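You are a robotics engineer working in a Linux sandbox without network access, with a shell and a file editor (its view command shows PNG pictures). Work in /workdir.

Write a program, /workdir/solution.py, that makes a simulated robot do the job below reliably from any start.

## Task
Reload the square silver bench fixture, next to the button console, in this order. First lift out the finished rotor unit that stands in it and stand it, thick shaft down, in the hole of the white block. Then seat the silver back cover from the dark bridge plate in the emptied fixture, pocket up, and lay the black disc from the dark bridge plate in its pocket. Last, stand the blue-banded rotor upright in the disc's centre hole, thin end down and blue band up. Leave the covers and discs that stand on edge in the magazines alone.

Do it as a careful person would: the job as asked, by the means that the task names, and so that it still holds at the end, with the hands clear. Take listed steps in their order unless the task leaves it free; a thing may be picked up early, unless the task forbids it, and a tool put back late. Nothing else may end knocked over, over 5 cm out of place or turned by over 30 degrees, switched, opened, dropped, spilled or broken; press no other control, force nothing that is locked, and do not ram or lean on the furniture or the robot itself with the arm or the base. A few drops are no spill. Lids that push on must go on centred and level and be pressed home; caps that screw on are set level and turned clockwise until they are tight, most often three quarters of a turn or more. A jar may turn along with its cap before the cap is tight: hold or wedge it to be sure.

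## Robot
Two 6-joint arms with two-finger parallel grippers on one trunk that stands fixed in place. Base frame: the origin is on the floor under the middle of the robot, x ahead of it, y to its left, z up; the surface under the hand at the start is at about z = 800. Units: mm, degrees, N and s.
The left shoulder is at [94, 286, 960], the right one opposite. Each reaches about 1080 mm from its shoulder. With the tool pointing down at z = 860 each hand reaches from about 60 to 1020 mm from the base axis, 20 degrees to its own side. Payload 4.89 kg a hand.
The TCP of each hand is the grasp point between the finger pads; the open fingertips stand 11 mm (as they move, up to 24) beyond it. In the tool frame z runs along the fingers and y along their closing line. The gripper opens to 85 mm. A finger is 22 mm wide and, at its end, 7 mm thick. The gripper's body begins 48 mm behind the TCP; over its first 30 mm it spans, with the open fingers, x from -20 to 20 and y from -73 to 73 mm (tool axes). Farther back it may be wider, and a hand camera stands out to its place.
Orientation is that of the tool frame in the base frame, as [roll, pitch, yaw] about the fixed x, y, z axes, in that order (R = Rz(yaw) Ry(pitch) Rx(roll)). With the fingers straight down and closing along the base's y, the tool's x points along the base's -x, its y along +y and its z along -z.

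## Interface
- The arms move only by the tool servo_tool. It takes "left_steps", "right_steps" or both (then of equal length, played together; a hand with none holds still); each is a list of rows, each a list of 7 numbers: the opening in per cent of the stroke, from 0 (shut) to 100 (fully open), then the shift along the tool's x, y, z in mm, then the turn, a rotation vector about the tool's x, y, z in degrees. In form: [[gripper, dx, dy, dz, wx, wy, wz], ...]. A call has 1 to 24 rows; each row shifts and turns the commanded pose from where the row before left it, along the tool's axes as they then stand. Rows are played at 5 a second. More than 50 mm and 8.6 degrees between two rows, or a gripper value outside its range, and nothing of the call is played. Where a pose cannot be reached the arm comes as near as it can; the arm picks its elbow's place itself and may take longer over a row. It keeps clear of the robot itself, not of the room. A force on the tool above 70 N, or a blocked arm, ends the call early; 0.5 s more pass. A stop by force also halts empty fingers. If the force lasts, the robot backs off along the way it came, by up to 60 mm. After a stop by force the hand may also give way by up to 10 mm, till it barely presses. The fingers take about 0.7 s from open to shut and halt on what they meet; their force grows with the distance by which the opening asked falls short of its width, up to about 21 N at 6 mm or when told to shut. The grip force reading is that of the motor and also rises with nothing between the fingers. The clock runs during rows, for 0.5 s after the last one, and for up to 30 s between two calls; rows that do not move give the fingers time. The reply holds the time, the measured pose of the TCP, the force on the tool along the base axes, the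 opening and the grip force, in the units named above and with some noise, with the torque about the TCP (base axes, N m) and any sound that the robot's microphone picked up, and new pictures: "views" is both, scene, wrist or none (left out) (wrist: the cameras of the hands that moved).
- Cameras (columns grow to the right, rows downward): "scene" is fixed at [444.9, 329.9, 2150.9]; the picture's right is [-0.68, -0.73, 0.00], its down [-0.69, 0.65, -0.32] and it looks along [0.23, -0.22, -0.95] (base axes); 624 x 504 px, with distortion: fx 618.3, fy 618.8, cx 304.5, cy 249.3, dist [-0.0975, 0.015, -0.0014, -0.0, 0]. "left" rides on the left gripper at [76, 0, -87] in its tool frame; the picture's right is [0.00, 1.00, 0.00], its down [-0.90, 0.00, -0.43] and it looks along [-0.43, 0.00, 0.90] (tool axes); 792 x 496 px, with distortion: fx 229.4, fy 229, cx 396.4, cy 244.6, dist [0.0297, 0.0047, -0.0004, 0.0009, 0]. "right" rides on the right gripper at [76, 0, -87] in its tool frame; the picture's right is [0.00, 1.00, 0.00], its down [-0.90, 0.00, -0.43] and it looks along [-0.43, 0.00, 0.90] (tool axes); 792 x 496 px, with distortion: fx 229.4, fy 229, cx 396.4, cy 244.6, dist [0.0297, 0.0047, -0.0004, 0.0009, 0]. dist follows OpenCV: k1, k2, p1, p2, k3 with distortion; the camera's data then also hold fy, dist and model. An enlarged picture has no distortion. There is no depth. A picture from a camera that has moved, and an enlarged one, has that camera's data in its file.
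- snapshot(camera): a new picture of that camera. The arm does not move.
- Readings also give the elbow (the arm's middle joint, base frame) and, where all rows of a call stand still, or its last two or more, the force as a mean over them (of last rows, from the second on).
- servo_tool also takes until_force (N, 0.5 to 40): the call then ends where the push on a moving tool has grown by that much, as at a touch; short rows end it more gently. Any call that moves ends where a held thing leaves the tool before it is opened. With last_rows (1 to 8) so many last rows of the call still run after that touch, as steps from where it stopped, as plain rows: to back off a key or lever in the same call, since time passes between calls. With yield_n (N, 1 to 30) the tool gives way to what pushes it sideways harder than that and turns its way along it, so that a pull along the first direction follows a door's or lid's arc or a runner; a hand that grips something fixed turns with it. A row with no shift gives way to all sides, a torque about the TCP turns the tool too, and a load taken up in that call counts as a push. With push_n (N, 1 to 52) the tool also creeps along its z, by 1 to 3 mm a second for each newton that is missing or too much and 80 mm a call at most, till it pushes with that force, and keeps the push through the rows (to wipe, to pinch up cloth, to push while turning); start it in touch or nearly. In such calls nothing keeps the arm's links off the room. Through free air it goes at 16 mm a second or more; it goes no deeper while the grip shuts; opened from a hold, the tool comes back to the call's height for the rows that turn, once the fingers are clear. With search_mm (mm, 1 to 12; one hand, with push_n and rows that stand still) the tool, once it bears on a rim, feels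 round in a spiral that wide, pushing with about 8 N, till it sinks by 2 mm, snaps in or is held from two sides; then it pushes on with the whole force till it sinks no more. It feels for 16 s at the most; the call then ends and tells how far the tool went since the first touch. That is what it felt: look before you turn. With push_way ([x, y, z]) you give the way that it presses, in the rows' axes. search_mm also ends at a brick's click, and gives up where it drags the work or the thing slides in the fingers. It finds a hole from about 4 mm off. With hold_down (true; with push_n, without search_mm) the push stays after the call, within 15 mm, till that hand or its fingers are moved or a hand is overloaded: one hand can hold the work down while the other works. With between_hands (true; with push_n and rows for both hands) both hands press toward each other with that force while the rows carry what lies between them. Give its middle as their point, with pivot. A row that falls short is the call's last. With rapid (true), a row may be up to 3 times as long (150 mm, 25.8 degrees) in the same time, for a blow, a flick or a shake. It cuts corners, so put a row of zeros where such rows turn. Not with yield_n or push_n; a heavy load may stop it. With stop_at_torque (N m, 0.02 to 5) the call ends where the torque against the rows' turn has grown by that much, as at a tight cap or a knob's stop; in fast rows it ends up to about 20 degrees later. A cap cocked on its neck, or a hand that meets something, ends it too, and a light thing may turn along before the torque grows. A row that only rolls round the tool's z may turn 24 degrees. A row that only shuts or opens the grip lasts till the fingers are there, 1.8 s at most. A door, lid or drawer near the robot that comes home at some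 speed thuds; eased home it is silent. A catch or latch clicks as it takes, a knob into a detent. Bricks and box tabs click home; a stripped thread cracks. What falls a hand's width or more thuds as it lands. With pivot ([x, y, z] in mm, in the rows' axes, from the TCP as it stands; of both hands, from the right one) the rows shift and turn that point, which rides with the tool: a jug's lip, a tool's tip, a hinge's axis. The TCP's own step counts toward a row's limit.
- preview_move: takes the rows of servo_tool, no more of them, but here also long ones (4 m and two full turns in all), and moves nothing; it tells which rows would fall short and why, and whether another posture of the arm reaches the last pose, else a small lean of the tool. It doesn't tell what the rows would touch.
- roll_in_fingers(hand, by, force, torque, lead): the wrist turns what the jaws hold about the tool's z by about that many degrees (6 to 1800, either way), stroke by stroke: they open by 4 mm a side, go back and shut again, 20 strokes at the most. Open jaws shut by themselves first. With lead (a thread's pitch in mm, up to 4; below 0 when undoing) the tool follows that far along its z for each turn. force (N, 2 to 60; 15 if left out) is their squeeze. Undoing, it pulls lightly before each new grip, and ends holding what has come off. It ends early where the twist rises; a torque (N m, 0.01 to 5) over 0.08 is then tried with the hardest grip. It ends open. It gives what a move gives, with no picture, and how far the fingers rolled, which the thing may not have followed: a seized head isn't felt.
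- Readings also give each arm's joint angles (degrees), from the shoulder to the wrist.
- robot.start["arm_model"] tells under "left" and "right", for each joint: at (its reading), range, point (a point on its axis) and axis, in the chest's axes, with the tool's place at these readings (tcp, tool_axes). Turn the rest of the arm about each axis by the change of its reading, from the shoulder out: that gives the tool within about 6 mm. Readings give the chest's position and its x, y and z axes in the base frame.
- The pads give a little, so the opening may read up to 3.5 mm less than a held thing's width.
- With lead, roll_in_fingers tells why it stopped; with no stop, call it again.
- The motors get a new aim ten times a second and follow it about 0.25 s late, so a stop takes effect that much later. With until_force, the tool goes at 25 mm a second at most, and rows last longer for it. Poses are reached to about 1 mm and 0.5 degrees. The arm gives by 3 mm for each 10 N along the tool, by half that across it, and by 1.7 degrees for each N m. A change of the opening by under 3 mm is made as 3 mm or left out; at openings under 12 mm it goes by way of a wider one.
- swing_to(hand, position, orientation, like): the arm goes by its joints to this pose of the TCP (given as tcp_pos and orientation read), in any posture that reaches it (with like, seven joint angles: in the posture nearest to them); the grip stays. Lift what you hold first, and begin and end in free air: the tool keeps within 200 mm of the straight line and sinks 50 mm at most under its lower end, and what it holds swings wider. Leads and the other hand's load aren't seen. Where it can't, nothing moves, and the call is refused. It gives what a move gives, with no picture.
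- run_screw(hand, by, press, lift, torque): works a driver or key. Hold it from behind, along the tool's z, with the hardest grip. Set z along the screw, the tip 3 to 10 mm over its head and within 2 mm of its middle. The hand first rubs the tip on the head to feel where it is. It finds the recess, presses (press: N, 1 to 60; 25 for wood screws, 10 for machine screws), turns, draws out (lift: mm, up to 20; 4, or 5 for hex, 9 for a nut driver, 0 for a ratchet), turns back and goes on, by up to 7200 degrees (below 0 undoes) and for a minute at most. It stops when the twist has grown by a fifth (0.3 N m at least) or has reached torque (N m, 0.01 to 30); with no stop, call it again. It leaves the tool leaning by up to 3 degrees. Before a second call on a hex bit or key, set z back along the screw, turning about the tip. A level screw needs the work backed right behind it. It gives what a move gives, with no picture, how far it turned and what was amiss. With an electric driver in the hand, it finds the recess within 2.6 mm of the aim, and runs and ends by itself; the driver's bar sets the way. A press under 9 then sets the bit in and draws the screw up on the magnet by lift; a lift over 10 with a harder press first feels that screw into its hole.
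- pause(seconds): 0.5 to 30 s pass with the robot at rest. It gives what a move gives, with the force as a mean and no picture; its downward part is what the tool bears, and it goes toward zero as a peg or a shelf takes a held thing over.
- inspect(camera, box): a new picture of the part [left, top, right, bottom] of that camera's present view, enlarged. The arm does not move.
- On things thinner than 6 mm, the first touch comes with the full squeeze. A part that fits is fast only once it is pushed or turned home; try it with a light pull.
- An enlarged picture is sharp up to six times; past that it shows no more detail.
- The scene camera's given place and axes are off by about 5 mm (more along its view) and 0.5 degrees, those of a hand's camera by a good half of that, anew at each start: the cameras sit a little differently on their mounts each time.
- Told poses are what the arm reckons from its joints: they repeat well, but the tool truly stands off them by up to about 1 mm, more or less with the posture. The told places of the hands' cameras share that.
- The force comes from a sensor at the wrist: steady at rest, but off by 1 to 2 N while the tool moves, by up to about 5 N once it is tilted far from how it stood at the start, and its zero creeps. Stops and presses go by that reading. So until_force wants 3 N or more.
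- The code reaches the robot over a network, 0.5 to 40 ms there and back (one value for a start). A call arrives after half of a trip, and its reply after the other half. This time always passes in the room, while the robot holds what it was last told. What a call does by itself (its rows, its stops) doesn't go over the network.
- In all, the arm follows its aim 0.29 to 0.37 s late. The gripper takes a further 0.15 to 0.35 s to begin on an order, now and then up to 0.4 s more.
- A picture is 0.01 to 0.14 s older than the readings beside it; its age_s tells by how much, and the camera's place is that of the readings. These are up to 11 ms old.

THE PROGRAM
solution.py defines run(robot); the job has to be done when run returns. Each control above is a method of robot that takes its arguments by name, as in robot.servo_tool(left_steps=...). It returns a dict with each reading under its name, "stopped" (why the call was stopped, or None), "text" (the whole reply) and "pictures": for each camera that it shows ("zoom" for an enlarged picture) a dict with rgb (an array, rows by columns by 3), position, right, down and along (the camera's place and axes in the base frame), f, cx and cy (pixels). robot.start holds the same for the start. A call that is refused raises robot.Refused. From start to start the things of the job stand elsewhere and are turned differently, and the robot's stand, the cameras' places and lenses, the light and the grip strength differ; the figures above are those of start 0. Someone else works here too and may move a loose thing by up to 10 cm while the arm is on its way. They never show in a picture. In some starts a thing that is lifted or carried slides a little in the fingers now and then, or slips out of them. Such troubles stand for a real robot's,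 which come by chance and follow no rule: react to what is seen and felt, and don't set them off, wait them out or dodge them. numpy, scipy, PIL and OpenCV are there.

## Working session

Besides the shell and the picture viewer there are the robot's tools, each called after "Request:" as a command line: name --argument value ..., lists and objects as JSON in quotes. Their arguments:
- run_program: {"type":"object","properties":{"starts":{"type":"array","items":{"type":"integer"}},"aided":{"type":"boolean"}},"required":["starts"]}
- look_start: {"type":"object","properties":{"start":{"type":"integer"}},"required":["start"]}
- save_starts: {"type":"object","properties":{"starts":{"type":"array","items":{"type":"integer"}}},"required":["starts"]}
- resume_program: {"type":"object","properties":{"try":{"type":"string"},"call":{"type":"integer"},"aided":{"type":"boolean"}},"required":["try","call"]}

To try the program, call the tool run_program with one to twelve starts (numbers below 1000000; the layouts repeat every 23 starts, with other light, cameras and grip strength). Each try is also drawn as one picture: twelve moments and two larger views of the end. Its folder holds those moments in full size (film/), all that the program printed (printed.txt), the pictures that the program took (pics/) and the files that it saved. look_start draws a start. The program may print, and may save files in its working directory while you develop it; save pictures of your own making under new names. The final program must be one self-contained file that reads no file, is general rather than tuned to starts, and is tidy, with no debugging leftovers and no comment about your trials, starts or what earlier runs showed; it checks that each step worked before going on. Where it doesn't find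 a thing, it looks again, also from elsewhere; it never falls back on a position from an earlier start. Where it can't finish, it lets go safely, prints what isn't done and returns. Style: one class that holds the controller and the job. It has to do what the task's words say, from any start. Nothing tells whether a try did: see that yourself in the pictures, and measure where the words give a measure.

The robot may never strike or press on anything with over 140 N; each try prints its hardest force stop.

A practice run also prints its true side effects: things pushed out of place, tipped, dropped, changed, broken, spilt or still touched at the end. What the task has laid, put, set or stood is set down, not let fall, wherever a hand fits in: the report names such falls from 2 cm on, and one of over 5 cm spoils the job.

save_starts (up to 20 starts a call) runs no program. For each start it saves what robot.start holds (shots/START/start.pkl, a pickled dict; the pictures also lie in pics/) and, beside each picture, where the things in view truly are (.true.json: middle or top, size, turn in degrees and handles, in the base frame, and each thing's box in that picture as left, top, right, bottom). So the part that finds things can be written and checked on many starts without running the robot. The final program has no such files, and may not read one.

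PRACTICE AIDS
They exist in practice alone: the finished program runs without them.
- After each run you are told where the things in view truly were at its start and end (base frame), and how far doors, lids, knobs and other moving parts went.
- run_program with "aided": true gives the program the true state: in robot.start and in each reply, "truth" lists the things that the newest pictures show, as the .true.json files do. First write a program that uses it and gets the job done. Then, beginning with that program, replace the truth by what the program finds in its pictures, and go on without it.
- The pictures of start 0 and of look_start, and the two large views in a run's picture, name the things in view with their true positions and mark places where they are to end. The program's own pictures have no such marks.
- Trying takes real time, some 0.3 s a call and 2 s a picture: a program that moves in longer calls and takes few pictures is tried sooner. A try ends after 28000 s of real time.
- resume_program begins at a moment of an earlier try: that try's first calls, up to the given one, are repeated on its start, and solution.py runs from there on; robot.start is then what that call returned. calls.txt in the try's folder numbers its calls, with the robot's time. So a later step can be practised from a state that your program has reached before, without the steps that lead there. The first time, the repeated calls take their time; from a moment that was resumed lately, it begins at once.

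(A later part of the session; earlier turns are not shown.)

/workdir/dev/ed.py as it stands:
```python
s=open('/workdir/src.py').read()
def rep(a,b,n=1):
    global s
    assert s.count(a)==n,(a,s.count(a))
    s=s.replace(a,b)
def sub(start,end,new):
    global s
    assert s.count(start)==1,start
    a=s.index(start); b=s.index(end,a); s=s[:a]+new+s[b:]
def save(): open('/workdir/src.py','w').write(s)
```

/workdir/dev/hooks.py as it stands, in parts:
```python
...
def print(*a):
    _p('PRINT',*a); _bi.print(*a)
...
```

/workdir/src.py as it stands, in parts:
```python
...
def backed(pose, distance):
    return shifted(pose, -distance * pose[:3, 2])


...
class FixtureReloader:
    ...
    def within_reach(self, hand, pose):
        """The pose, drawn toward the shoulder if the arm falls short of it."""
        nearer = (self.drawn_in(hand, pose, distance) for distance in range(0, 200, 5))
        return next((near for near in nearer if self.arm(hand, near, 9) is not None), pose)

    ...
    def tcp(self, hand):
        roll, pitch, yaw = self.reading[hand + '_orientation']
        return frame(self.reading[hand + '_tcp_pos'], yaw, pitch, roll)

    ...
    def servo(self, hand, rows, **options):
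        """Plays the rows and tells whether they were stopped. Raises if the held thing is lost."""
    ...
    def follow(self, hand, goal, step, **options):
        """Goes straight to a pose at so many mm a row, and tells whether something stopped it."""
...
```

View /workdir/pics/e.png

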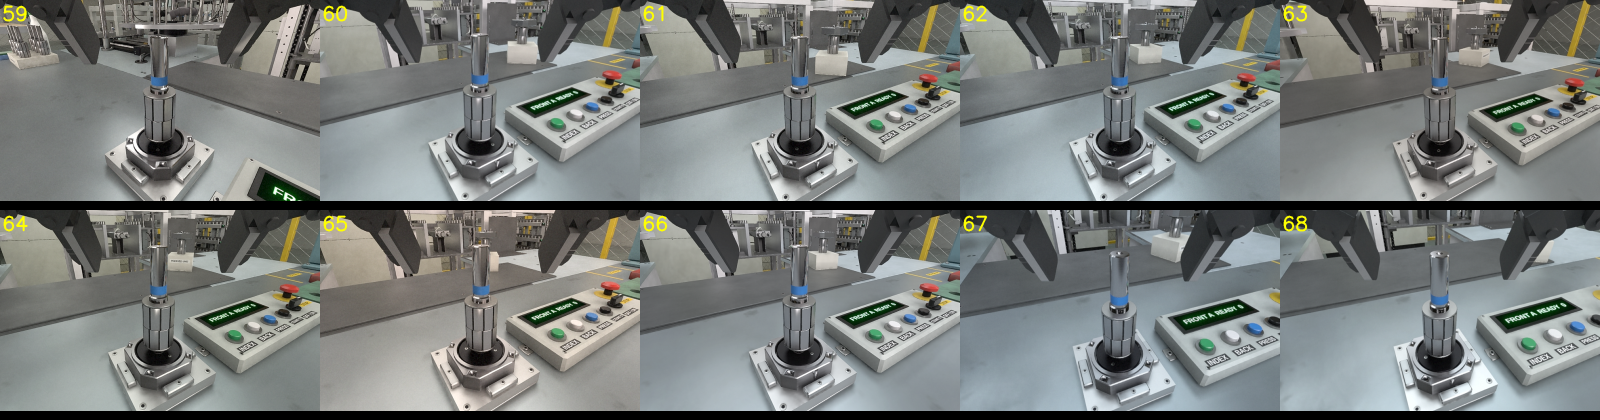

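View /workdir/runs/034_start64/film.png

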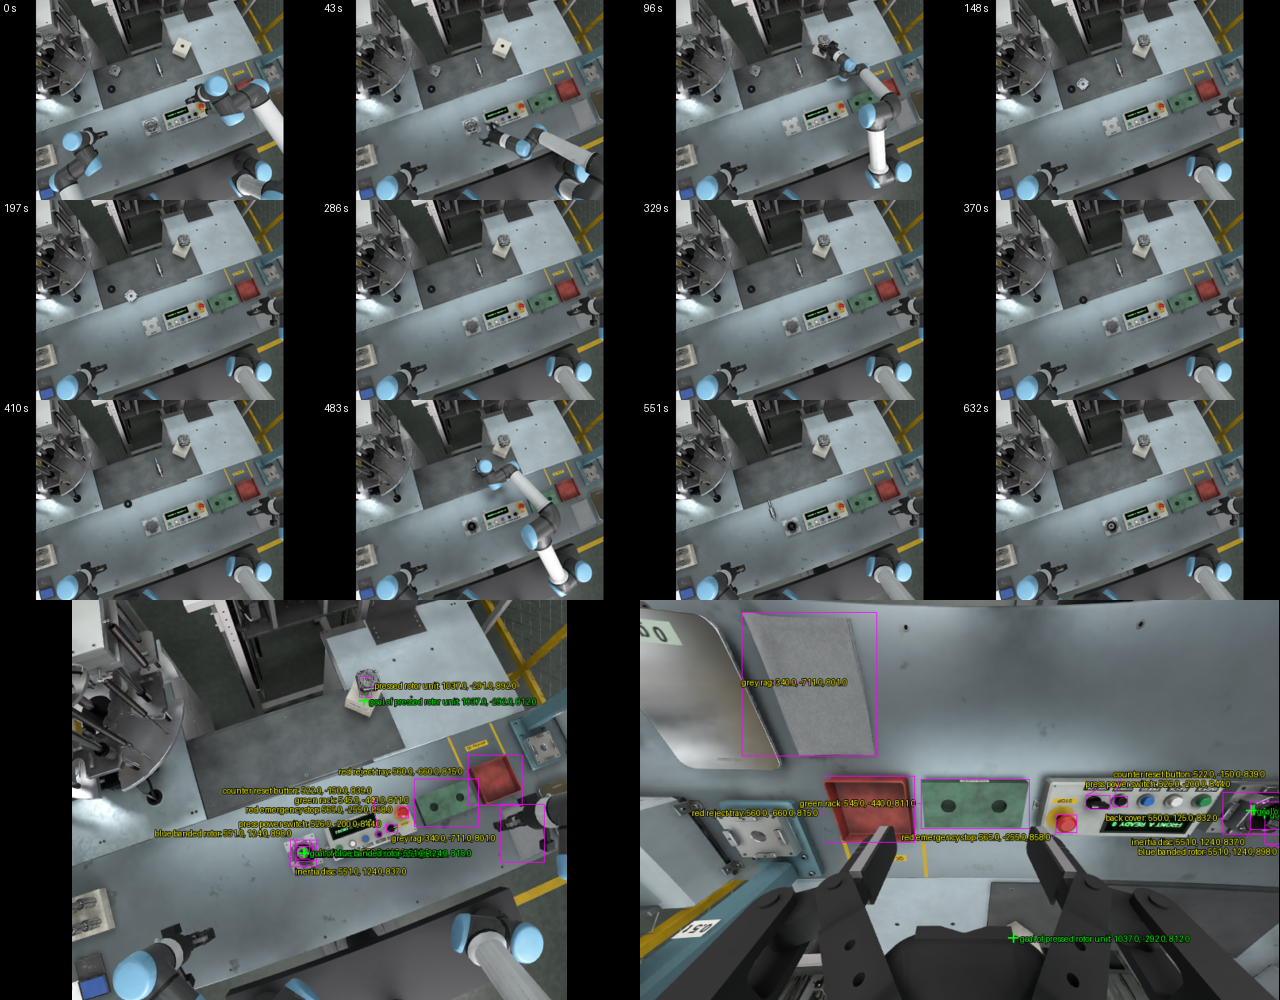

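```bash
cd /workdir && cat > solution.py <<'E'
def run(robot):
    print(robot.start['text'][:1500])
E
```

```text
(no output)
```

Request:
resume_program --try "034_start64" --call 485

```text
start 64: the program ran to its end; ended at 542 s after 0 calls; force stops 0; side effects: none; picture: runs/035_start64/film.png
truly, at the start (base frame, mm): pressed rotor unit middle [550.0, 125.0, 884.0], turned -90.0 degrees; unit stand well top [1037.0, -292.0, 812.0], turned -134.0 degrees; back cover middle [1040.0, 254.0, 818.0], turned -45.0 degrees; bench fixture nest top [550.0, 125.0, 820.0], turned -90.0 degrees; inertia disc middle [912.0, 323.0, 810.0], turned -27.0 degrees; back cover pocket top [1040.0, 254.0, 819.0], turned -57.0 degrees; blue banded rotor middle [950.0, -70.0, 826.0], turned -90.0 degrees; inertia disc bore top [912.0, 323.0, 791.0], turned -39.0 degrees; red emergency stop middle [565.0, -255.0, 858.0], slid to 0.0 (shut 0.0, open 8.0); press power switch middle [526.0, -200.0, 844.0], turned to 90.0 degrees (shut 0.0, open 90.0); counter reset button middle [522.0, -150.0, 839.0], slid to -0.0 (shut 0.0, open 4.0); press button middle [522.0, -100.0, 839.0], slid to -0.0 (shut 0.0, open 4.0); back button middle [522.0, -50.0, 839.0], slid to -0.0 (shut 0.0, open 4.0); back cover of the pressed unit middle [550.0, 125.0, 947.0], turned to 0.0 degrees (shut 0.0, open 360.0); index button middle [522.0, 0.0, 839.0], slid to -0.0 (shut 0.0, open 4.0); green rack middle [545.0, -440.0, 811.0], turned -90.0 degrees
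truly, at the end (base frame, mm): pressed rotor unit middle [1037.0, -291.0, 892.0], turned -99.0 degrees; unit stand well top [1037.0, -292.0, 812.0], turned -134.0 degrees; back cover middle [550.0, 125.0, 832.0], turned -90.0 degrees; bench fixture nest top [550.0, 125.0, 820.0], turned -90.0 degrees; inertia disc middle [550.0, 124.0, 837.0], turned -32.0 degrees; back cover pocket top [550.0, 125.0, 833.0], turned -102.0 degrees; blue banded rotor middle [703.0, 225.0, 820.0], turned -90.0 degrees; inertia disc bore top [550.0, 124.0, 818.0], turned -44.0 degrees; green rack middle [545.0, -440.0, 811.0], turned -90.0 degrees; index button middle [522.0, 0.0, 839.0], slid to -0.0 (shut 0.0, open 4.0); red emergency stop middle [565.0, -255.0, 858.0], slid to 0.0 (shut 0.0, open 8.0); back button middle [522.0, -50.0, 839.0], slid to -0.0 (shut 0.0, open 4.0); red reject tray middle [560.0, -660.0, 815.0], turned -90.0 degrees; press power switch middle [526.0, -200.0, 844.0], turned to 90.0 degrees (shut 0.0, open 90.0); grey rag middle [340.0, -711.0, 801.0], its own corners [[238.0, -636.0, 801.0], [239.0, -640.0, 803.0], [440.0, -640.0, 802.0], [439.0, -639.0, 801.0]], 52% lying open; press button middle [522.0, -100.0, 839.0], slid to -0.0 (shut 0.0, open 4.0)
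truly, parts that move: red emergency stop slides from 0 (shut) to 8 (open) mm: 0 at the start, 0 to 0 on the way, 0 at the end; press power switch turns from 0 (shut) to 90 (open) degrees: 90 at the start, 90 to 90 on the way, 90 at the end; counter reset button slides from 0 (shut) to 4 (open) mm: -0 at the start, -0 to -0 on the way, -0 at the end; press button slides from 0 (shut) to 4 (open) mm: -0 at the start, -0 to -0 on the way, -0 at the end; back button slides from 0 (shut) to 4 (open) mm: -0 at the start, -0 to -0 on the way, -0 at the end; back cover of the pressed unit turns from 0 (shut) to 360 (open) degrees: 0 at the start, -1.3 to 2.8 on the way, 2.8 at the end; index button slides from 0 (shut) to 4 (open) mm: -0 at the start, -0 to -0 on the way, -0 at the end
t: 542.5
left_tcp_pos: [750.3, 226.3, 896.1]
left_orientation: [-179.9, -34.7, -179.4]
left_wrist_force: [-0.6, 0.8, -0.8]
left_torque: [-0.15, 0.06, -0.02]
left_finger_gap: 54.7
left_finger_force: 0.1
left_joint angles: [4.0, 59.4, 0.0, 34.1, 59.0, 87.3, 3.7]
left_elbow: [424.2, 388.1, 1176.1]
right_tcp_pos: [429.9, -469.2, 1090.1]
right_orientation: [-179.9, -0.1, -179.6]
right_wrist_force: [0.4, -0.3, -0.1]
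right_torque: [0.05, 0.05, -0.02]
right_finger_gap: 54.7
right_finger_force: 0.1
right_joint angles: [-28.5, -19.6, 0.0, 113.7, 94.1, 90.2, -28.9]
right_elbow: [-62.0, -345.9, 1360.0]
left joints allow a turn about the tool's z of: [170.0, -170.0]
chest position: [-0.0, 0.0, 959.8]
chest axes: [[1.0, 0.0, -0.0001], [0.0, 1.0, 0.0], [0.0001, 0.0, 1.0]]
```

```bash
cd /workdir && cp src.py solution.py && md5sum solution.py
```

```text
c644916a395aa6cd54cd6657e09d3ddd  solution.py
```

```bash
cd /workdir && cat src.py > /tmp/x.py && cat >> /tmp/x.py <<'E'


class Exp(FixtureReloader):
    def __init__(s, robot):
        s.robot=robot; s.reading=robot.start; s.opening={'left':0,'right':55}; s.pictures={}; s.held=None; s.at={}
        s.shoulder={'left':np.array([60,420,960.]),'right':np.array([60,-420,960.])}
    def show(s,tag):
        r=s.reading; print(tag,r['t'],r['left_tcp_pos'],r['left_orientation'],r['left_finger_gap'],r['left_wrist_force'],r['stopped'],[l for l in r['text'].split('\n') if not l.startswith(('left_','right_','chest','t:'))])
def run(robot):
    s=Exp(robot); s.show('481')
    s.reading=robot.pause(seconds=2); s.show('pause')
    for n in (1,2): s.servo('left',[[55/.85,0,0,0,0,0,0]]*n); s.show('open')
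    s.opening['left']=55
    goal=s.within_reach('left',backed(s.tcp('left'),55)); print(goal[:3,3])
    try: s.follow('left',goal,10)
    except RuntimeError as e: print(e)
    s.show('back')
E
cp /tmp/x.py solution.py
```

```text
(no output)
```

Request:
resume_program --try "034_start64" --call 481

```text
start 64: the program ran to its end; ended at 543 s after 4 calls; force stops 0; side effects: none; picture: runs/036_start64/film.png
truly, at the start (base frame, mm): pressed rotor unit middle [550.0, 125.0, 884.0], turned -90.0 degrees; unit stand well top [1037.0, -292.0, 812.0], turned -134.0 degrees; back cover middle [1040.0, 254.0, 818.0], turned -45.0 degrees; bench fixture nest top [550.0, 125.0, 820.0], turned -90.0 degrees; inertia disc middle [912.0, 323.0, 810.0], turned -27.0 degrees; back cover pocket top [1040.0, 254.0, 819.0], turned -57.0 degrees; blue banded rotor middle [950.0, -70.0, 826.0], turned -90.0 degrees; inertia disc bore top [912.0, 323.0, 791.0], turned -39.0 degrees; red emergency stop middle [565.0, -255.0, 858.0], slid to 0.0 (shut 0.0, open 8.0); press power switch middle [526.0, -200.0, 844.0], turned to 90.0 degrees (shut 0.0, open 90.0); counter reset button middle [522.0, -150.0, 839.0], slid to -0.0 (shut 0.0, open 4.0); press button middle [522.0, -100.0, 839.0], slid to -0.0 (shut 0.0, open 4.0); back button middle [522.0, -50.0, 839.0], slid to -0.0 (shut 0.0, open 4.0); back cover of the pressed unit middle [550.0, 125.0, 947.0], turned to 0.0 degrees (shut 0.0, open 360.0); index button middle [522.0, 0.0, 839.0], slid to -0.0 (shut 0.0, open 4.0); green rack middle [545.0, -440.0, 811.0], turned -90.0 degrees
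truly, at the end (base frame, mm): pressed rotor unit middle [1037.0, -291.0, 892.0], turned -99.0 degrees; unit stand well top [1037.0, -292.0, 812.0], turned -134.0 degrees; back cover middle [550.0, 125.0, 832.0], turned -90.0 degrees; bench fixture nest top [550.0, 125.0, 820.0], turned -90.0 degrees; inertia disc middle [550.0, 124.0, 837.0], turned -32.0 degrees; back cover pocket top [550.0, 125.0, 833.0], turned -102.0 degrees; blue banded rotor middle [703.0, 225.0, 820.0], turned -90.0 degrees; inertia disc bore top [550.0, 124.0, 818.0], turned -44.0 degrees; green rack middle [545.0, -440.0, 811.0], turned -90.0 degrees; index button middle [522.0, 0.0, 839.0], slid to -0.0 (shut 0.0, open 4.0); red emergency stop middle [565.0, -255.0, 858.0], slid to 0.0 (shut 0.0, open 8.0); back button middle [522.0, -50.0, 839.0], slid to -0.0 (shut 0.0, open 4.0); red reject tray middle [560.0, -660.0, 815.0], turned -90.0 degrees; press power switch middle [526.0, -200.0, 844.0], turned to 90.0 degrees (shut 0.0, open 90.0); grey rag middle [340.0, -711.0, 801.0], its own corners [[238.0, -636.0, 801.0], [239.0, -640.0, 803.0], [440.0, -640.0, 802.0], [439.0, -639.0, 801.0]], 52% lying open; press button middle [522.0, -100.0, 839.0], slid to -0.0 (shut 0.0, open 4.0)
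truly, parts that move: red emergency stop slides from 0 (shut) to 8 (open) mm: 0 at the start, 0 to 0 on the way, 0 at the end; press power switch turns from 0 (shut) to 90 (open) degrees: 90 at the start, 90 to 90 on the way, 90 at the end; counter reset button slides from 0 (shut) to 4 (open) mm: -0 at the start, -0 to -0 on the way, -0 at the end; press button slides from 0 (shut) to 4 (open) mm: -0 at the start, -0 to -0 on the way, -0 at the end; back button slides from 0 (shut) to 4 (open) mm: -0 at the start, -0 to -0 on the way, -0 at the end; back cover of the pressed unit turns from 0 (shut) to 360 (open) degrees: 0 at the start, -1.3 to 2.8 on the way, 2.8 at the end; index button slides from 0 (shut) to 4 (open) mm: -0 at the start, -0 to -0 on the way, -0 at the end
481 534.3 [720.8, 224.6, 864.5] [-179.5, -34.2, -179.5] 0.0 [0.5, -1.9, 25.9] None ["left joints allow a turn about the tool's z of: [170.0, -170.0]"]
pause 536.9 [721.1, 225.4, 864.4] [-179.8, -34.6, -179.4] 0.0 [0.7, -1.4, 23.6] None []
open 539.7 [721.8, 225.7, 865.2] [-179.9, -34.7, -179.4] 54.7 [0.0, 0.8, -1.3] None ["left joints allow a turn about the tool's z of: [170.0, -170.0]"]
open 540.7 [721.8, 225.7, 865.1] [-179.9, -34.7, -179.4] 54.7 [-0.2, 0.9, -1.5] None ["left joints allow a turn about the tool's z of: [170.0, -170.0]"]
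[753.10760412 226.12386277 910.31785339]
the arm falls short
back 542.5 [750.3, 226.2, 896.5] [-179.9, -34.7, -179.4] 54.7 [-0.9, 0.9, -1.4] None ["left joints allow a turn about the tool's z of: [170.0, -170.0]"]
```

```bash
cd /workdir && cp src.py solution.py && md5sum solution.py
```

```text
c644916a395aa6cd54cd6657e09d3ddd  solution.py
```

```bash
cd /workdir/dev && python3 - <<'E'
import ed
ed.rep("console, stop button, rack and tray, the indexing machine, and the carton.","console, stop button, rack and tray, indexing machine, and spare rotors.")
ed.save()
E
cd /workdir && awk 'length>120' src.py; cp src.py dev/src_v12.py && cp src.py solution.py && python3 -m py_compile solution.py && md5sum solution.py && grep -n "#" solution.py | cut -c1-140
```

```text
0f6924e4a774a281b69f690d611b73f5  solution.py
89:# An edge is a list of samples: point, tangent, and whether its left side is known to be the brighter.
154:# The unit's cap spins freely, so in a hand the unit is known by its round part alone, the 'spindle'.
198:LYING = {'unit': (77, 27), 'rotor': (90, 20)}   # slant, and height of the middle over the surface
203:# The station in the fixture's frame: console, stop button, rack and tray, indexing machine, and spare rotors.
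211:# Each step: what centres the thing; its foot's height in that; the depth of the way in; from how far over
212:# the seat it may be let go; the push that ends the way in; its width; and the opening to take it with.
236:        self.at = {}        # where the things that no hand holds were last seen
237:        self.held = None    # hand, name, and the thing's pose in the tool frame
238:        self.pictures = {}  # those taken since the last move
241:    # The job
364:    # Taking and setting down
540:    # Planning
666:    # Keeping clear
747:    # Moving
861:    # Finding things
1134:    # Pictures
1222:        # How near each pixel is to an edge: by direction with its sign, by direction alone, and to blue.
```

Request:
run_program --starts '[69,70,71,72,73,74,75,76,77,78,79,80]'

```text
start 69: the program ran to its end; ended at 554 s after 493 calls; force stops 0; side effects: none; picture: runs/037_start69/film.png
truly, at the start (base frame, mm): pressed rotor unit middle [550.0, 125.0, 884.0], turned -90.0 degrees; unit stand well top [889.0, -185.0, 812.0], turned -36.0 degrees; back cover middle [1004.0, 216.0, 818.0], turned -179.0 degrees; bench fixture nest top [550.0, 125.0, 820.0], turned -90.0 degrees; inertia disc middle [850.0, 306.0, 810.0], turned -64.0 degrees; back cover pocket top [1004.0, 216.0, 819.0], turned 169.0 degrees; blue banded rotor middle [950.0, -70.0, 826.0], turned -90.0 degrees; inertia disc bore top [850.0, 306.0, 791.0], turned -76.0 degrees; press power switch middle [526.0, -200.0, 844.0], turned to 90.0 degrees (shut 0.0, open 90.0); counter reset button middle [522.0, -150.0, 839.0], slid to -0.0 (shut 0.0, open 4.0); red emergency stop middle [565.0, -255.0, 858.0], slid to 0.0 (shut 0.0, open 8.0); press button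 middle [522.0, -100.0, 839.0], slid to -0.0 (shut 0.0, open 4.0); back button middle [522.0, -50.0, 839.0], slid to -0.0 (shut 0.0, open 4.0); index button middle [522.0, 0.0, 839.0], slid to -0.0 (shut 0.0, open 4.0); back cover of the pressed unit middle [550.0, 125.0, 947.0], turned to 0.0 degrees (shut 0.0, open 360.0); green rack middle [545.0, -440.0, 811.0], turned -90.0 degrees
truly, at the end (base frame, mm): pressed rotor unit middle [888.0, -185.0, 892.0], turned -60.0 degrees; unit stand well top [889.0, -185.0, 812.0], turned -36.0 degrees; back cover middle [550.0, 124.0, 832.0], turned -180.0 degrees; bench fixture nest top [550.0, 125.0, 820.0], turned -90.0 degrees; inertia disc middle [550.0, 124.0, 837.0], turned -60.0 degrees; back cover pocket top [550.0, 124.0, 833.0], turned 168.0 degrees; blue banded rotor middle [551.0, 124.0, 898.0], turned -9.0 degrees; inertia disc bore top [550.0, 124.0, 818.0], turned -72.0 degrees; green rack middle [545.0, -440.0, 811.0], turned -90.0 degrees; red emergency stop middle [565.0, -255.0, 858.0], slid to 0.0 (shut 0.0, open 8.0); red reject tray middle [560.0, -660.0, 815.0], turned -90.0 degrees; press power switch middle [526.0, -200.0, 844.0], turned to 90.0 degrees (shut 0.0, open 90.0); grey rag middle [340.0, -711.0, 801.0], its own corners [[238.0, -636.0, 801.0], [239.0, -640.0, 803.0], [440.0, -640.0, 802.0], [439.0, -639.0, 801.0]], 52% lying open; counter reset button middle [522.0, -150.0, 839.0], slid to -0.0 (shut 0.0, open 4.0)
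truly, parts that move: press power switch turns from 0 (shut) to 90 (open) degrees: 90 at the start, 90 to 90 on the way, 90 at the end; counter reset button slides from 0 (shut) to 4 (open) mm: -0 at the start, -0 to -0 on the way, -0 at the end; red emergency stop slides from 0 (shut) to 8 (open) mm: 0 at the start, 0 to 0 on the way, 0 at the end; press button slides from 0 (shut) to 4 (open) mm: -0 at the start, -0 to -0 on the way, -0 at the end; back button slides from 0 (shut) to 4 (open) mm: -0 at the start, -0 to -0 on the way, -0 at the end; index button slides from 0 (shut) to 4 (open) mm: -0 at the start, -0 to -0 on the way, -0 at the end; back cover of the pressed unit turns from 0 (shut) to 360 (open) degrees: 0 at the start, -7.4 to 0.1 on the way, -7.4 at the end
cover: it slipped out of the fingers; trying again
cover: it has been moved; trying again
disc: it slipped out of the fingers; trying again
disc: it slipped out of the fingers; trying again
rotor: it slipped out of the fingers; trying again
Done: the unit stands in the block; cover, disc and rotor are in the fixture.

start 70: the program ran to its end; ended at 393 s after 293 calls; force stops 0; side effects: none; picture: runs/037_start70/film.png
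truly, at the start (base frame, mm): pressed rotor unit middle [550.0, 25.0, 884.0], turned -90.0 degrees; back cover middle [1033.0, 95.0, 818.0], turned -38.0 degrees; bench fixture nest top [550.0, 25.0, 820.0], turned -90.0 degrees; inertia disc middle [1010.0, 257.0, 810.0], turned 34.0 degrees; back cover pocket top [1033.0, 95.0, 819.0], turned -50.0 degrees; blue banded rotor middle [950.0, -170.0, 826.0], turned -90.0 degrees; inertia disc bore top [1010.0, 257.0, 791.0], turned 22.0 degrees; red emergency stop middle [565.0, -355.0, 858.0], slid to 0.0 (shut 0.0, open 8.0); press power switch middle [526.0, -300.0, 844.0], turned to 90.0 degrees (shut 0.0, open 90.0); counter reset button middle [522.0, -250.0, 839.0], slid to -0.0 (shut 0.0, open 4.0); press button middle [522.0, -200.0, 839.0], slid to -0.0 (shut 0.0, open 4.0); back cover of the pressed unit middle [550.0, 25.0, 947.0], turned to 0.0 degrees (shut 0.0, open 360.0); back button middle [522.0, -150.0, 839.0], slid to -0.0 (shut 0.0, open 4.0); index button middle [522.0, -100.0, 839.0], slid to -0.0 (shut 0.0, open 4.0); green rack middle [545.0, -540.0, 811.0], turned -90.0 degrees; white unit stand middle [1037.0, -329.0, 840.0], turned -63.0 degrees
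truly, at the end (base frame, mm): pressed rotor unit middle [1037.0, -330.0, 892.0], turned -101.0 degrees; back cover middle [550.0, 25.0, 832.0], turned 0.0 degrees; bench fixture nest top [550.0, 25.0, 820.0], turned -90.0 degrees; inertia disc middle [550.0, 26.0, 837.0], turned 32.0 degrees; back cover pocket top [550.0, 25.0, 833.0], turned -12.0 degrees; blue banded rotor middle [550.0, 24.0, 898.0], turned -9.0 degrees; inertia disc bore top [550.0, 26.0, 818.0], turned 20.0 degrees; red emergency stop middle [565.0, -355.0, 858.0], slid to 0.0 (shut 0.0, open 8.0); green rack middle [545.0, -540.0, 811.0], turned -90.0 degrees; press power switch middle [526.0, -300.0, 844.0], turned to 90.0 degrees (shut 0.0, open 90.0); counter reset button middle [522.0, -250.0, 839.0], slid to -0.0 (shut 0.0, open 4.0); press button middle [522.0, -200.0, 839.0], slid to -0.0 (shut 0.0, open 4.0); back button middle [522.0, -150.0, 839.0], slid to -0.0 (shut 0.0, open 4.0); rotor middle [553.0, 810.0, 884.0], turned -16.0 degrees; red reject tray middle [560.0, -760.0, 815.0], turned -90.0 degrees; rotor middle [628.0, 810.0, 884.0], turned 95.0 degrees
truly, parts that move: red emergency stop slides from 0 (shut) to 8 (open) mm: 0 at the start, 0 to 0 on the way, 0 at the end; press power switch turns from 0 (shut) to 90 (open) degrees: 90 at the start, 90 to 90 on the way, 90 at the end; counter reset button slides from 0 (shut) to 4 (open) mm: -0 at the start, -0 to -0 on the way, -0 at the end; press button slides from 0 (shut) to 4 (open) mm: -0 at the start, -0 to -0 on the way, -0 at the end; back cover of the pressed unit turns from 0 (shut) to 360 (open) degrees: 0 at the start, 0 to 3.4 on the way, 3.4 at the end; back button slides from 0 (shut) to 4 (open) mm: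 -0 at the start, -0 to -0 on the way, -0 at the end; index button slides from 0 (shut) to 4 (open) mm: -0 at the start, -0 to -0 on the way, -0 at the end; turntable turns from 0 (shut) to 360 (open) degrees: -0 at the start, -0 to -0 on the way, -0 at the end
cover: it slipped out of the fingers; trying again
Done: the unit stands in the block; cover, disc and rotor are in the fixture.

start 71: the program ran to its end; ended at 339 s after 255 calls; force stops 0; side effects: none; picture: runs/037_start71/film.png
truly, at the start (base frame, mm): pressed rotor unit middle [550.0, 175.0, 884.0], turned -90.0 degrees; back cover middle [944.0, 176.0, 818.0], turned -112.0 degrees; bench fixture nest top [550.0, 175.0, 820.0], turned -90.0 degrees; inertia disc middle [858.0, 345.0, 810.0], turned -119.0 degrees; back cover pocket top [944.0, 176.0, 819.0], turned -124.0 degrees; blue banded rotor middle [950.0, -20.0, 826.0], turned -90.0 degrees; inertia disc bore top [858.0, 345.0, 791.0], turned -131.0 degrees; red emergency stop middle [565.0, -205.0, 858.0], slid to 0.0 (shut 0.0, open 8.0); press power switch middle [526.0, -150.0, 844.0], turned to 90.0 degrees (shut 0.0, open 90.0); back cover of the pressed unit middle [550.0, 175.0, 947.0], turned to 0.0 degrees (shut 0.0, open 360.0); counter reset button middle [522.0, -100.0, 839.0], slid to -0.0 (shut 0.0, open 4.0); press button middle [522.0, -50.0, 839.0], slid to -0.0 (shut 0.0, open 4.0); back button middle [522.0, 0.0, 839.0], slid to -0.0 (shut 0.0, open 4.0); index button middle [522.0, 50.0, 839.0], slid to -0.0 (shut 0.0, open 4.0); green rack middle [545.0, -390.0, 811.0], turned -90.0 degrees
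truly, at the end (base frame, mm): pressed rotor unit middle [978.0, -204.0, 892.0], turned -87.0 degrees; unit stand well top [978.0, -204.0, 812.0], turned -158.0 degrees; back cover middle [550.0, 175.0, 832.0], turned -90.0 degrees; bench fixture nest top [550.0, 175.0, 820.0], turned -90.0 degrees; inertia disc middle [550.0, 175.0, 837.0], turned -118.0 degrees; back cover pocket top [550.0, 175.0, 833.0], turned -102.0 degrees; blue banded rotor middle [550.0, 175.0, 898.0], turned -9.0 degrees; inertia disc bore top [550.0, 175.0, 818.0], turned -130.0 degrees; green rack middle [545.0, -390.0, 811.0], turned -90.0 degrees; red reject tray middle [560.0, -610.0, 815.0], turned -90.0 degrees; grey rag middle [340.0, -661.0, 801.0], its own corners [[238.0, -586.0, 801.0], [239.0, -590.0, 803.0], [440.0, -590.0, 802.0], [439.0, -589.0, 801.0]], 52% lying open; red emergency stop middle [565.0, -205.0, 858.0], slid to 0.0 (shut 0.0, open 8.0); press power switch middle [526.0, -150.0, 844.0], turned to 90.0 degrees (shut 0.0, open 90.0); arbor press ram middle [610.0, -850.0, 1123.0], slid to 0.0 (shut 0.0, open 39.0)
truly, parts that move: red emergency stop slides from 0 (shut) to 8 (open) mm: 0 at the start, 0 to 0 on the way, 0 at the end; press power switch turns from 0 (shut) to 90 (open) degrees: 90 at the start, 90 to 90 on the way, 90 at the end; back cover of the pressed unit turns from 0 (shut) to 360 (open) degrees: 0 at the start, 0 to 0.6 on the way, 0.6 at the end; counter reset button slides from 0 (shut) to 4 (open) mm: -0 at the start, -0 to -0 on the way, -0 at the end; press button slides from 0 (shut) to 4 (open) mm: -0 at the start, -0 to -0 on the way, -0 at the end; back button slides from 0 (shut) to 4 (open) mm: -0 at the start, -0 to -0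 on the way, -0 at the end; index button slides from 0 (shut) to 4 (open) mm: -0 at the start, -0 to -0 on the way, -0 at the end; arbor press ram slides from 0 (shut) to 39 (open) mm: 0 at the start, 0 to 0 on the way, 0 at the end
Done: the unit stands in the block; cover, disc and rotor are in the fixture.

start 72: the program ran to its end; ended at 619 s after 436 calls; force stops 0; side effects: none; picture: runs/037_start72/film.png
truly, at the start (base frame, mm): pressed rotor unit middle [550.0, 125.0, 884.0], turned -90.0 degrees; unit stand well top [920.0, -220.0, 812.0], turned -90.0 degrees; back cover middle [1000.0, 70.0, 818.0], turned -78.0 degrees; bench fixture nest top [550.0, 125.0, 820.0], turned -90.0 degrees; inertia disc middle [900.0, 230.0, 810.0], turned -90.0 degrees; back cover pocket top [1000.0, 70.0, 819.0], turned -90.0 degrees; blue banded rotor middle [950.0, -70.0, 826.0], turned -90.0 degrees; inertia disc bore top [900.0, 230.0, 791.0], turned -102.0 degrees; red emergency stop middle [565.0, -255.0, 858.0], slid to 0.0 (shut 0.0, open 8.0); press power switch middle [526.0, -200.0, 844.0], turned to 90.0 degrees (shut 0.0, open 90.0); counter reset button middle [522.0, -150.0, 839.0], slid to -0.0 (shut 0.0, open 4.0); press button middle [522.0, -100.0, 839.0], slid to -0.0 (shut 0.0, open 4.0); back cover of the pressed unit middle [550.0, 125.0, 947.0], turned to 0.0 degrees (shut 0.0, open 360.0); back button middle [522.0, -50.0, 839.0], slid to -0.0 (shut 0.0, open 4.0); index button middle [522.0, 0.0, 839.0], slid to -0.0 (shut 0.0, open 4.0); green rack middle [545.0, -440.0, 811.0], turned -90.0 degrees
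truly, at the end (base frame, mm): pressed rotor unit middle [920.0, -220.0, 892.0], turned -21.0 degrees; unit stand well top [920.0, -220.0, 812.0], turned -90.0 degrees; back cover middle [550.0, 125.0, 832.0], turned -89.0 degrees; bench fixture nest top [550.0, 125.0, 820.0], turned -90.0 degrees; inertia disc middle [550.0, 125.0, 837.0], turned -89.0 degrees; back cover pocket top [550.0, 125.0, 833.0], turned -101.0 degrees; blue banded rotor middle [550.0, 125.0, 898.0], turned -8.0 degrees; inertia disc bore top [550.0, 125.0, 818.0], turned -101.0 degrees; green rack middle [545.0, -440.0, 811.0], turned -90.0 degrees; red emergency stop middle [565.0, -255.0, 858.0], slid to 0.0 (shut 0.0, open 8.0); red reject tray middle [560.0, -660.0, 815.0], turned -90.0 degrees; press power switch middle [526.0, -200.0, 844.0], turned to 90.0 degrees (shut 0.0, open 90.0); grey rag middle [340.0, -711.0, 801.0], its own corners [[238.0, -636.0, 801.0], [239.0, -640.0, 803.0], [440.0, -640.0, 802.0], [439.0, -639.0, 801.0]], 52% lying open; counter reset button middle [522.0, -150.0, 839.0], slid to -0.0 (shut 0.0, open 4.0)
truly, parts that move: red emergency stop slides from 0 (shut) to 8 (open) mm: 0 at the start, 0 to 0 on the way, 0 at the end; press power switch turns from 0 (shut) to 90 (open) degrees: 90 at the start, 90 to 90 on the way, 90 at the end; counter reset button slides from 0 (shut) to 4 (open) mm: -0 at the start, -0 to -0 on the way, -0 at the end; press button slides from 0 (shut) to 4 (open) mm: -0 at the start, -0 to -0 on the way, -0 at the end; back cover of the pressed unit turns from 0 (shut) to 360 (open) degrees: 0 at the start, -0.5 to 195.3 on the way, 192.8 at the end; back button slides from 0 (shut) to 4 (open) mm: -0 at the start,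 -0 to -0 on the way, -0 at the end; index button slides from 0 (shut) to 4 (open) mm: -0 at the start, -0 to -0 on the way, -0 at the end
unit: it slipped out of the fingers; trying again
cover: it slipped out of the fingers; trying again
cover: it slipped out of the fingers; trying again
Done: the unit stands in the block; cover, disc and rotor are in the fixture.

start 73: the program ran to its end; ended at 311 s after 254 calls; force stops 0; side effects: none; picture: runs/037_start73/film.png
truly, at the start (base frame, mm): pressed rotor unit middle [550.0, 225.0, 884.0], turned -90.0 degrees; unit stand well top [1048.0, -171.0, 812.0], turned 177.0 degrees; back cover middle [1022.0, 249.0, 818.0], turned 50.0 degrees; bench fixture nest top [550.0, 225.0, 820.0], turned -90.0 degrees; inertia disc middle [854.0, 99.0, 810.0], turned 172.0 degrees; back cover pocket top [1022.0, 249.0, 819.0], turned 38.0 degrees; blue banded rotor middle [950.0, 30.0, 826.0], turned -90.0 degrees; inertia disc bore top [854.0, 99.0, 791.0], turned 160.0 degrees; red emergency stop middle [565.0, -155.0, 858.0], slid to 0.0 (shut 0.0, open 8.0); back cover of the pressed unit middle [550.0, 225.0, 947.0], turned to 0.0 degrees (shut 0.0, open 360.0); press power switch middle [526.0, -100.0, 844.0], turned to 90.0 degrees (shut 0.0, open 90.0); counter reset button middle [522.0, -50.0, 839.0], slid to -0.0 (shut 0.0, open 4.0); press button middle [522.0, 0.0, 839.0], slid to -0.0 (shut 0.0, open 4.0); green rack middle [545.0, -340.0, 811.0], turned -90.0 degrees; back button middle [522.0, 50.0, 839.0], slid to -0.0 (shut 0.0, open 4.0); index button middle [522.0, 100.0, 839.0], slid to -0.0 (shut 0.0, open 4.0)
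truly, at the end (base frame, mm): pressed rotor unit middle [1048.0, -171.0, 892.0], turned -97.0 degrees; back cover middle [550.0, 224.0, 832.0], turned 90.0 degrees; bench fixture nest top [550.0, 225.0, 820.0], turned -90.0 degrees; inertia disc middle [550.0, 224.0, 837.0], turned 173.0 degrees; back cover pocket top [550.0, 224.0, 833.0], turned 78.0 degrees; blue banded rotor middle [550.0, 224.0, 898.0], turned 6.0 degrees; inertia disc bore top [550.0, 224.0, 818.0], turned 161.0 degrees; red reject tray middle [560.0, -560.0, 815.0], turned -90.0 degrees; green rack middle [545.0, -340.0, 811.0], turned -90.0 degrees; grey rag middle [340.0, -611.0, 801.0], its own corners [[238.0, -536.0, 801.0], [239.0, -540.0, 803.0], [440.0, -540.0, 802.0], [439.0, -539.0, 801.0]], 52% lying open; arbor press ram middle [610.0, -800.0, 1123.0], slid to 0.0 (shut 0.0, open 39.0); red emergency stop middle [565.0, -155.0, 858.0], slid to 0.0 (shut 0.0, open 8.0); bench scale middle [360.0, -800.0, 809.0], turned -90.0 degrees
truly, parts that move: red emergency stop slides from 0 (shut) to 8 (open) mm: 0 at the start, 0 to 0 on the way, 0 at the end; back cover of the pressed unit turns from 0 (shut) to 360 (open) degrees: 0 at the start, 0 to 0.2 on the way, 0.2 at the end; press power switch turns from 0 (shut) to 90 (open) degrees: 90 at the start, 90 to 90 on the way, 90 at the end; counter reset button slides from 0 (shut) to 4 (open) mm: -0 at the start, -0 to -0 on the way, -0 at the end; press button slides from 0 (shut) to 4 (open) mm: -0 at the start, -0 to -0 on the way, -0 at the end; back button slides from 0 (shut) to 4 (open) mm: -0 at the start, -0 to -0 on the way, -0 at the end; index button slides from 0 (shut) to 4 (open) mm: -0 at the start, -0 to -0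 on the way, -0 at the end; arbor press ram slides from 0 (shut) to 39 (open) mm: 0 at the start, 0 to 0 on the way, 0 at the end
Done: the unit stands in the block; cover, disc and rotor are in the fixture.

start 74: the program ran to its end; ended at 338 s after 268 calls; force stops 0; side effects: none; picture: runs/037_start74/film.png
truly, at the start (base frame, mm): pressed rotor unit middle [650.0, 225.0, 884.0], turned -90.0 degrees; unit stand well top [1094.0, -232.0, 812.0], turned 88.0 degrees; back cover middle [1094.0, 416.0, 818.0], turned -57.0 degrees; bench fixture nest top [650.0, 225.0, 820.0], turned -90.0 degrees; inertia disc middle [941.0, 285.0, 810.0], turned -82.0 degrees; back cover pocket top [1094.0, 416.0, 819.0], turned -69.0 degrees; blue banded rotor middle [1050.0, 30.0, 826.0], turned -90.0 degrees; inertia disc bore top [941.0, 285.0, 791.0], turned -94.0 degrees; press power switch middle [626.0, -100.0, 844.0], turned to 90.0 degrees (shut 0.0, open 90.0); red emergency stop middle [665.0, -155.0, 858.0], slid to 0.0 (shut 0.0, open 8.0); counter reset button middle [622.0, -50.0, 839.0], slid to -0.0 (shut 0.0, open 4.0); back cover of the pressed unit middle [650.0, 225.0, 947.0], turned to 0.0 degrees (shut 0.0, open 360.0); press button middle [622.0, 0.0, 839.0], slid to -0.0 (shut 0.0, open 4.0); back button middle [622.0, 50.0, 839.0], slid to -0.0 (shut 0.0, open 4.0); index button middle [622.0, 100.0, 839.0], slid to -0.0 (shut 0.0, open 4.0); green rack middle [645.0, -340.0, 811.0], turned -90.0 degrees
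truly, at the end (base frame, mm): pressed rotor unit middle [1093.0, -232.0, 892.0], turned -100.0 degrees; unit stand well top [1094.0, -232.0, 812.0], turned 88.0 degrees; back cover middle [649.0, 224.0, 832.0], turned -90.0 degrees; bench fixture nest top [650.0, 225.0, 820.0], turned -90.0 degrees; inertia disc middle [649.0, 224.0, 837.0], turned -81.0 degrees; back cover pocket top [649.0, 224.0, 833.0], turned -102.0 degrees; blue banded rotor middle [649.0, 223.0, 898.0], turned 6.0 degrees; inertia disc bore top [649.0, 224.0, 818.0], turned -93.0 degrees; grey rag middle [440.0, -611.0, 801.0], its own corners [[338.0, -536.0, 801.0], [339.0, -540.0, 803.0], [540.0, -540.0, 802.0], [539.0, -539.0, 801.0]], 52% lying open; red reject tray middle [660.0, -560.0, 815.0], turned -90.0 degrees; green rack middle [645.0, -340.0, 811.0], turned -90.0 degrees; bench scale middle [460.0, -800.0, 809.0], turned -90.0 degrees
truly, parts that move: press power switch turns from 0 (shut) to 90 (open) degrees: 90 at the start, 90 to 90 on the way, 90 at the end; red emergency stop slides from 0 (shut) to 8 (open) mm: 0 at the start, 0 to 0 on the way, 0 at the end; counter reset button slides from 0 (shut) to 4 (open) mm: -0 at the start, -0 to -0 on the way, -0 at the end; back cover of the pressed unit turns from 0 (shut) to 360 (open) degrees: 0 at the start, 0 to 0.5 on the way, 0.5 at the end; press button slides from 0 (shut) to 4 (open) mm: -0 at the start, -0 to -0 on the way, -0 at the end; back button slides from 0 (shut) to 4 (open) mm: -0 at the start, -0 to -0 on the way, -0 at the end; index button slides from 0 (shut) to 4 (open) mm: -0 at the start, -0 to -0 on the way, -0 at the end
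cover: it has been moved; trying again
Done: the unit stands in the block; cover, disc and rotor are in the fixture.

start 75: the program ran to its end; ended at 342 s after 257 calls; force stops 0; side effects: none; picture: runs/037_start75/film.png
truly, at the start (base frame, mm): pressed rotor unit middle [550.0, 25.0, 884.0], turned -90.0 degrees; unit stand well top [1057.0, -288.0, 812.0], turned 2.0 degrees; back cover middle [946.0, 52.0, 818.0], turned -93.0 degrees; bench fixture nest top [550.0, 25.0, 820.0], turned -90.0 degrees; inertia disc middle [965.0, 269.0, 810.0], turned -171.0 degrees; back cover pocket top [946.0, 52.0, 819.0], turned -105.0 degrees; blue banded rotor middle [950.0, -170.0, 826.0], turned -90.0 degrees; inertia disc bore top [965.0, 269.0, 791.0], turned 177.0 degrees; press button middle [522.0, -200.0, 839.0], slid to -0.0 (shut 0.0, open 4.0); back button middle [522.0, -150.0, 839.0], slid to -0.0 (shut 0.0, open 4.0); counter reset button middle [522.0, -250.0, 839.0], slid to -0.0 (shut 0.0, open 4.0); index button middle [522.0, -100.0, 839.0], slid to -0.0 (shut 0.0, open 4.0); press power switch middle [526.0, -300.0, 844.0], turned to 90.0 degrees (shut 0.0, open 90.0); back cover of the pressed unit middle [550.0, 25.0, 947.0], turned to 0.0 degrees (shut 0.0, open 360.0); red emergency stop middle [565.0, -355.0, 858.0], slid to 0.0 (shut 0.0, open 8.0); green rack middle [545.0, -540.0, 811.0], turned -90.0 degrees
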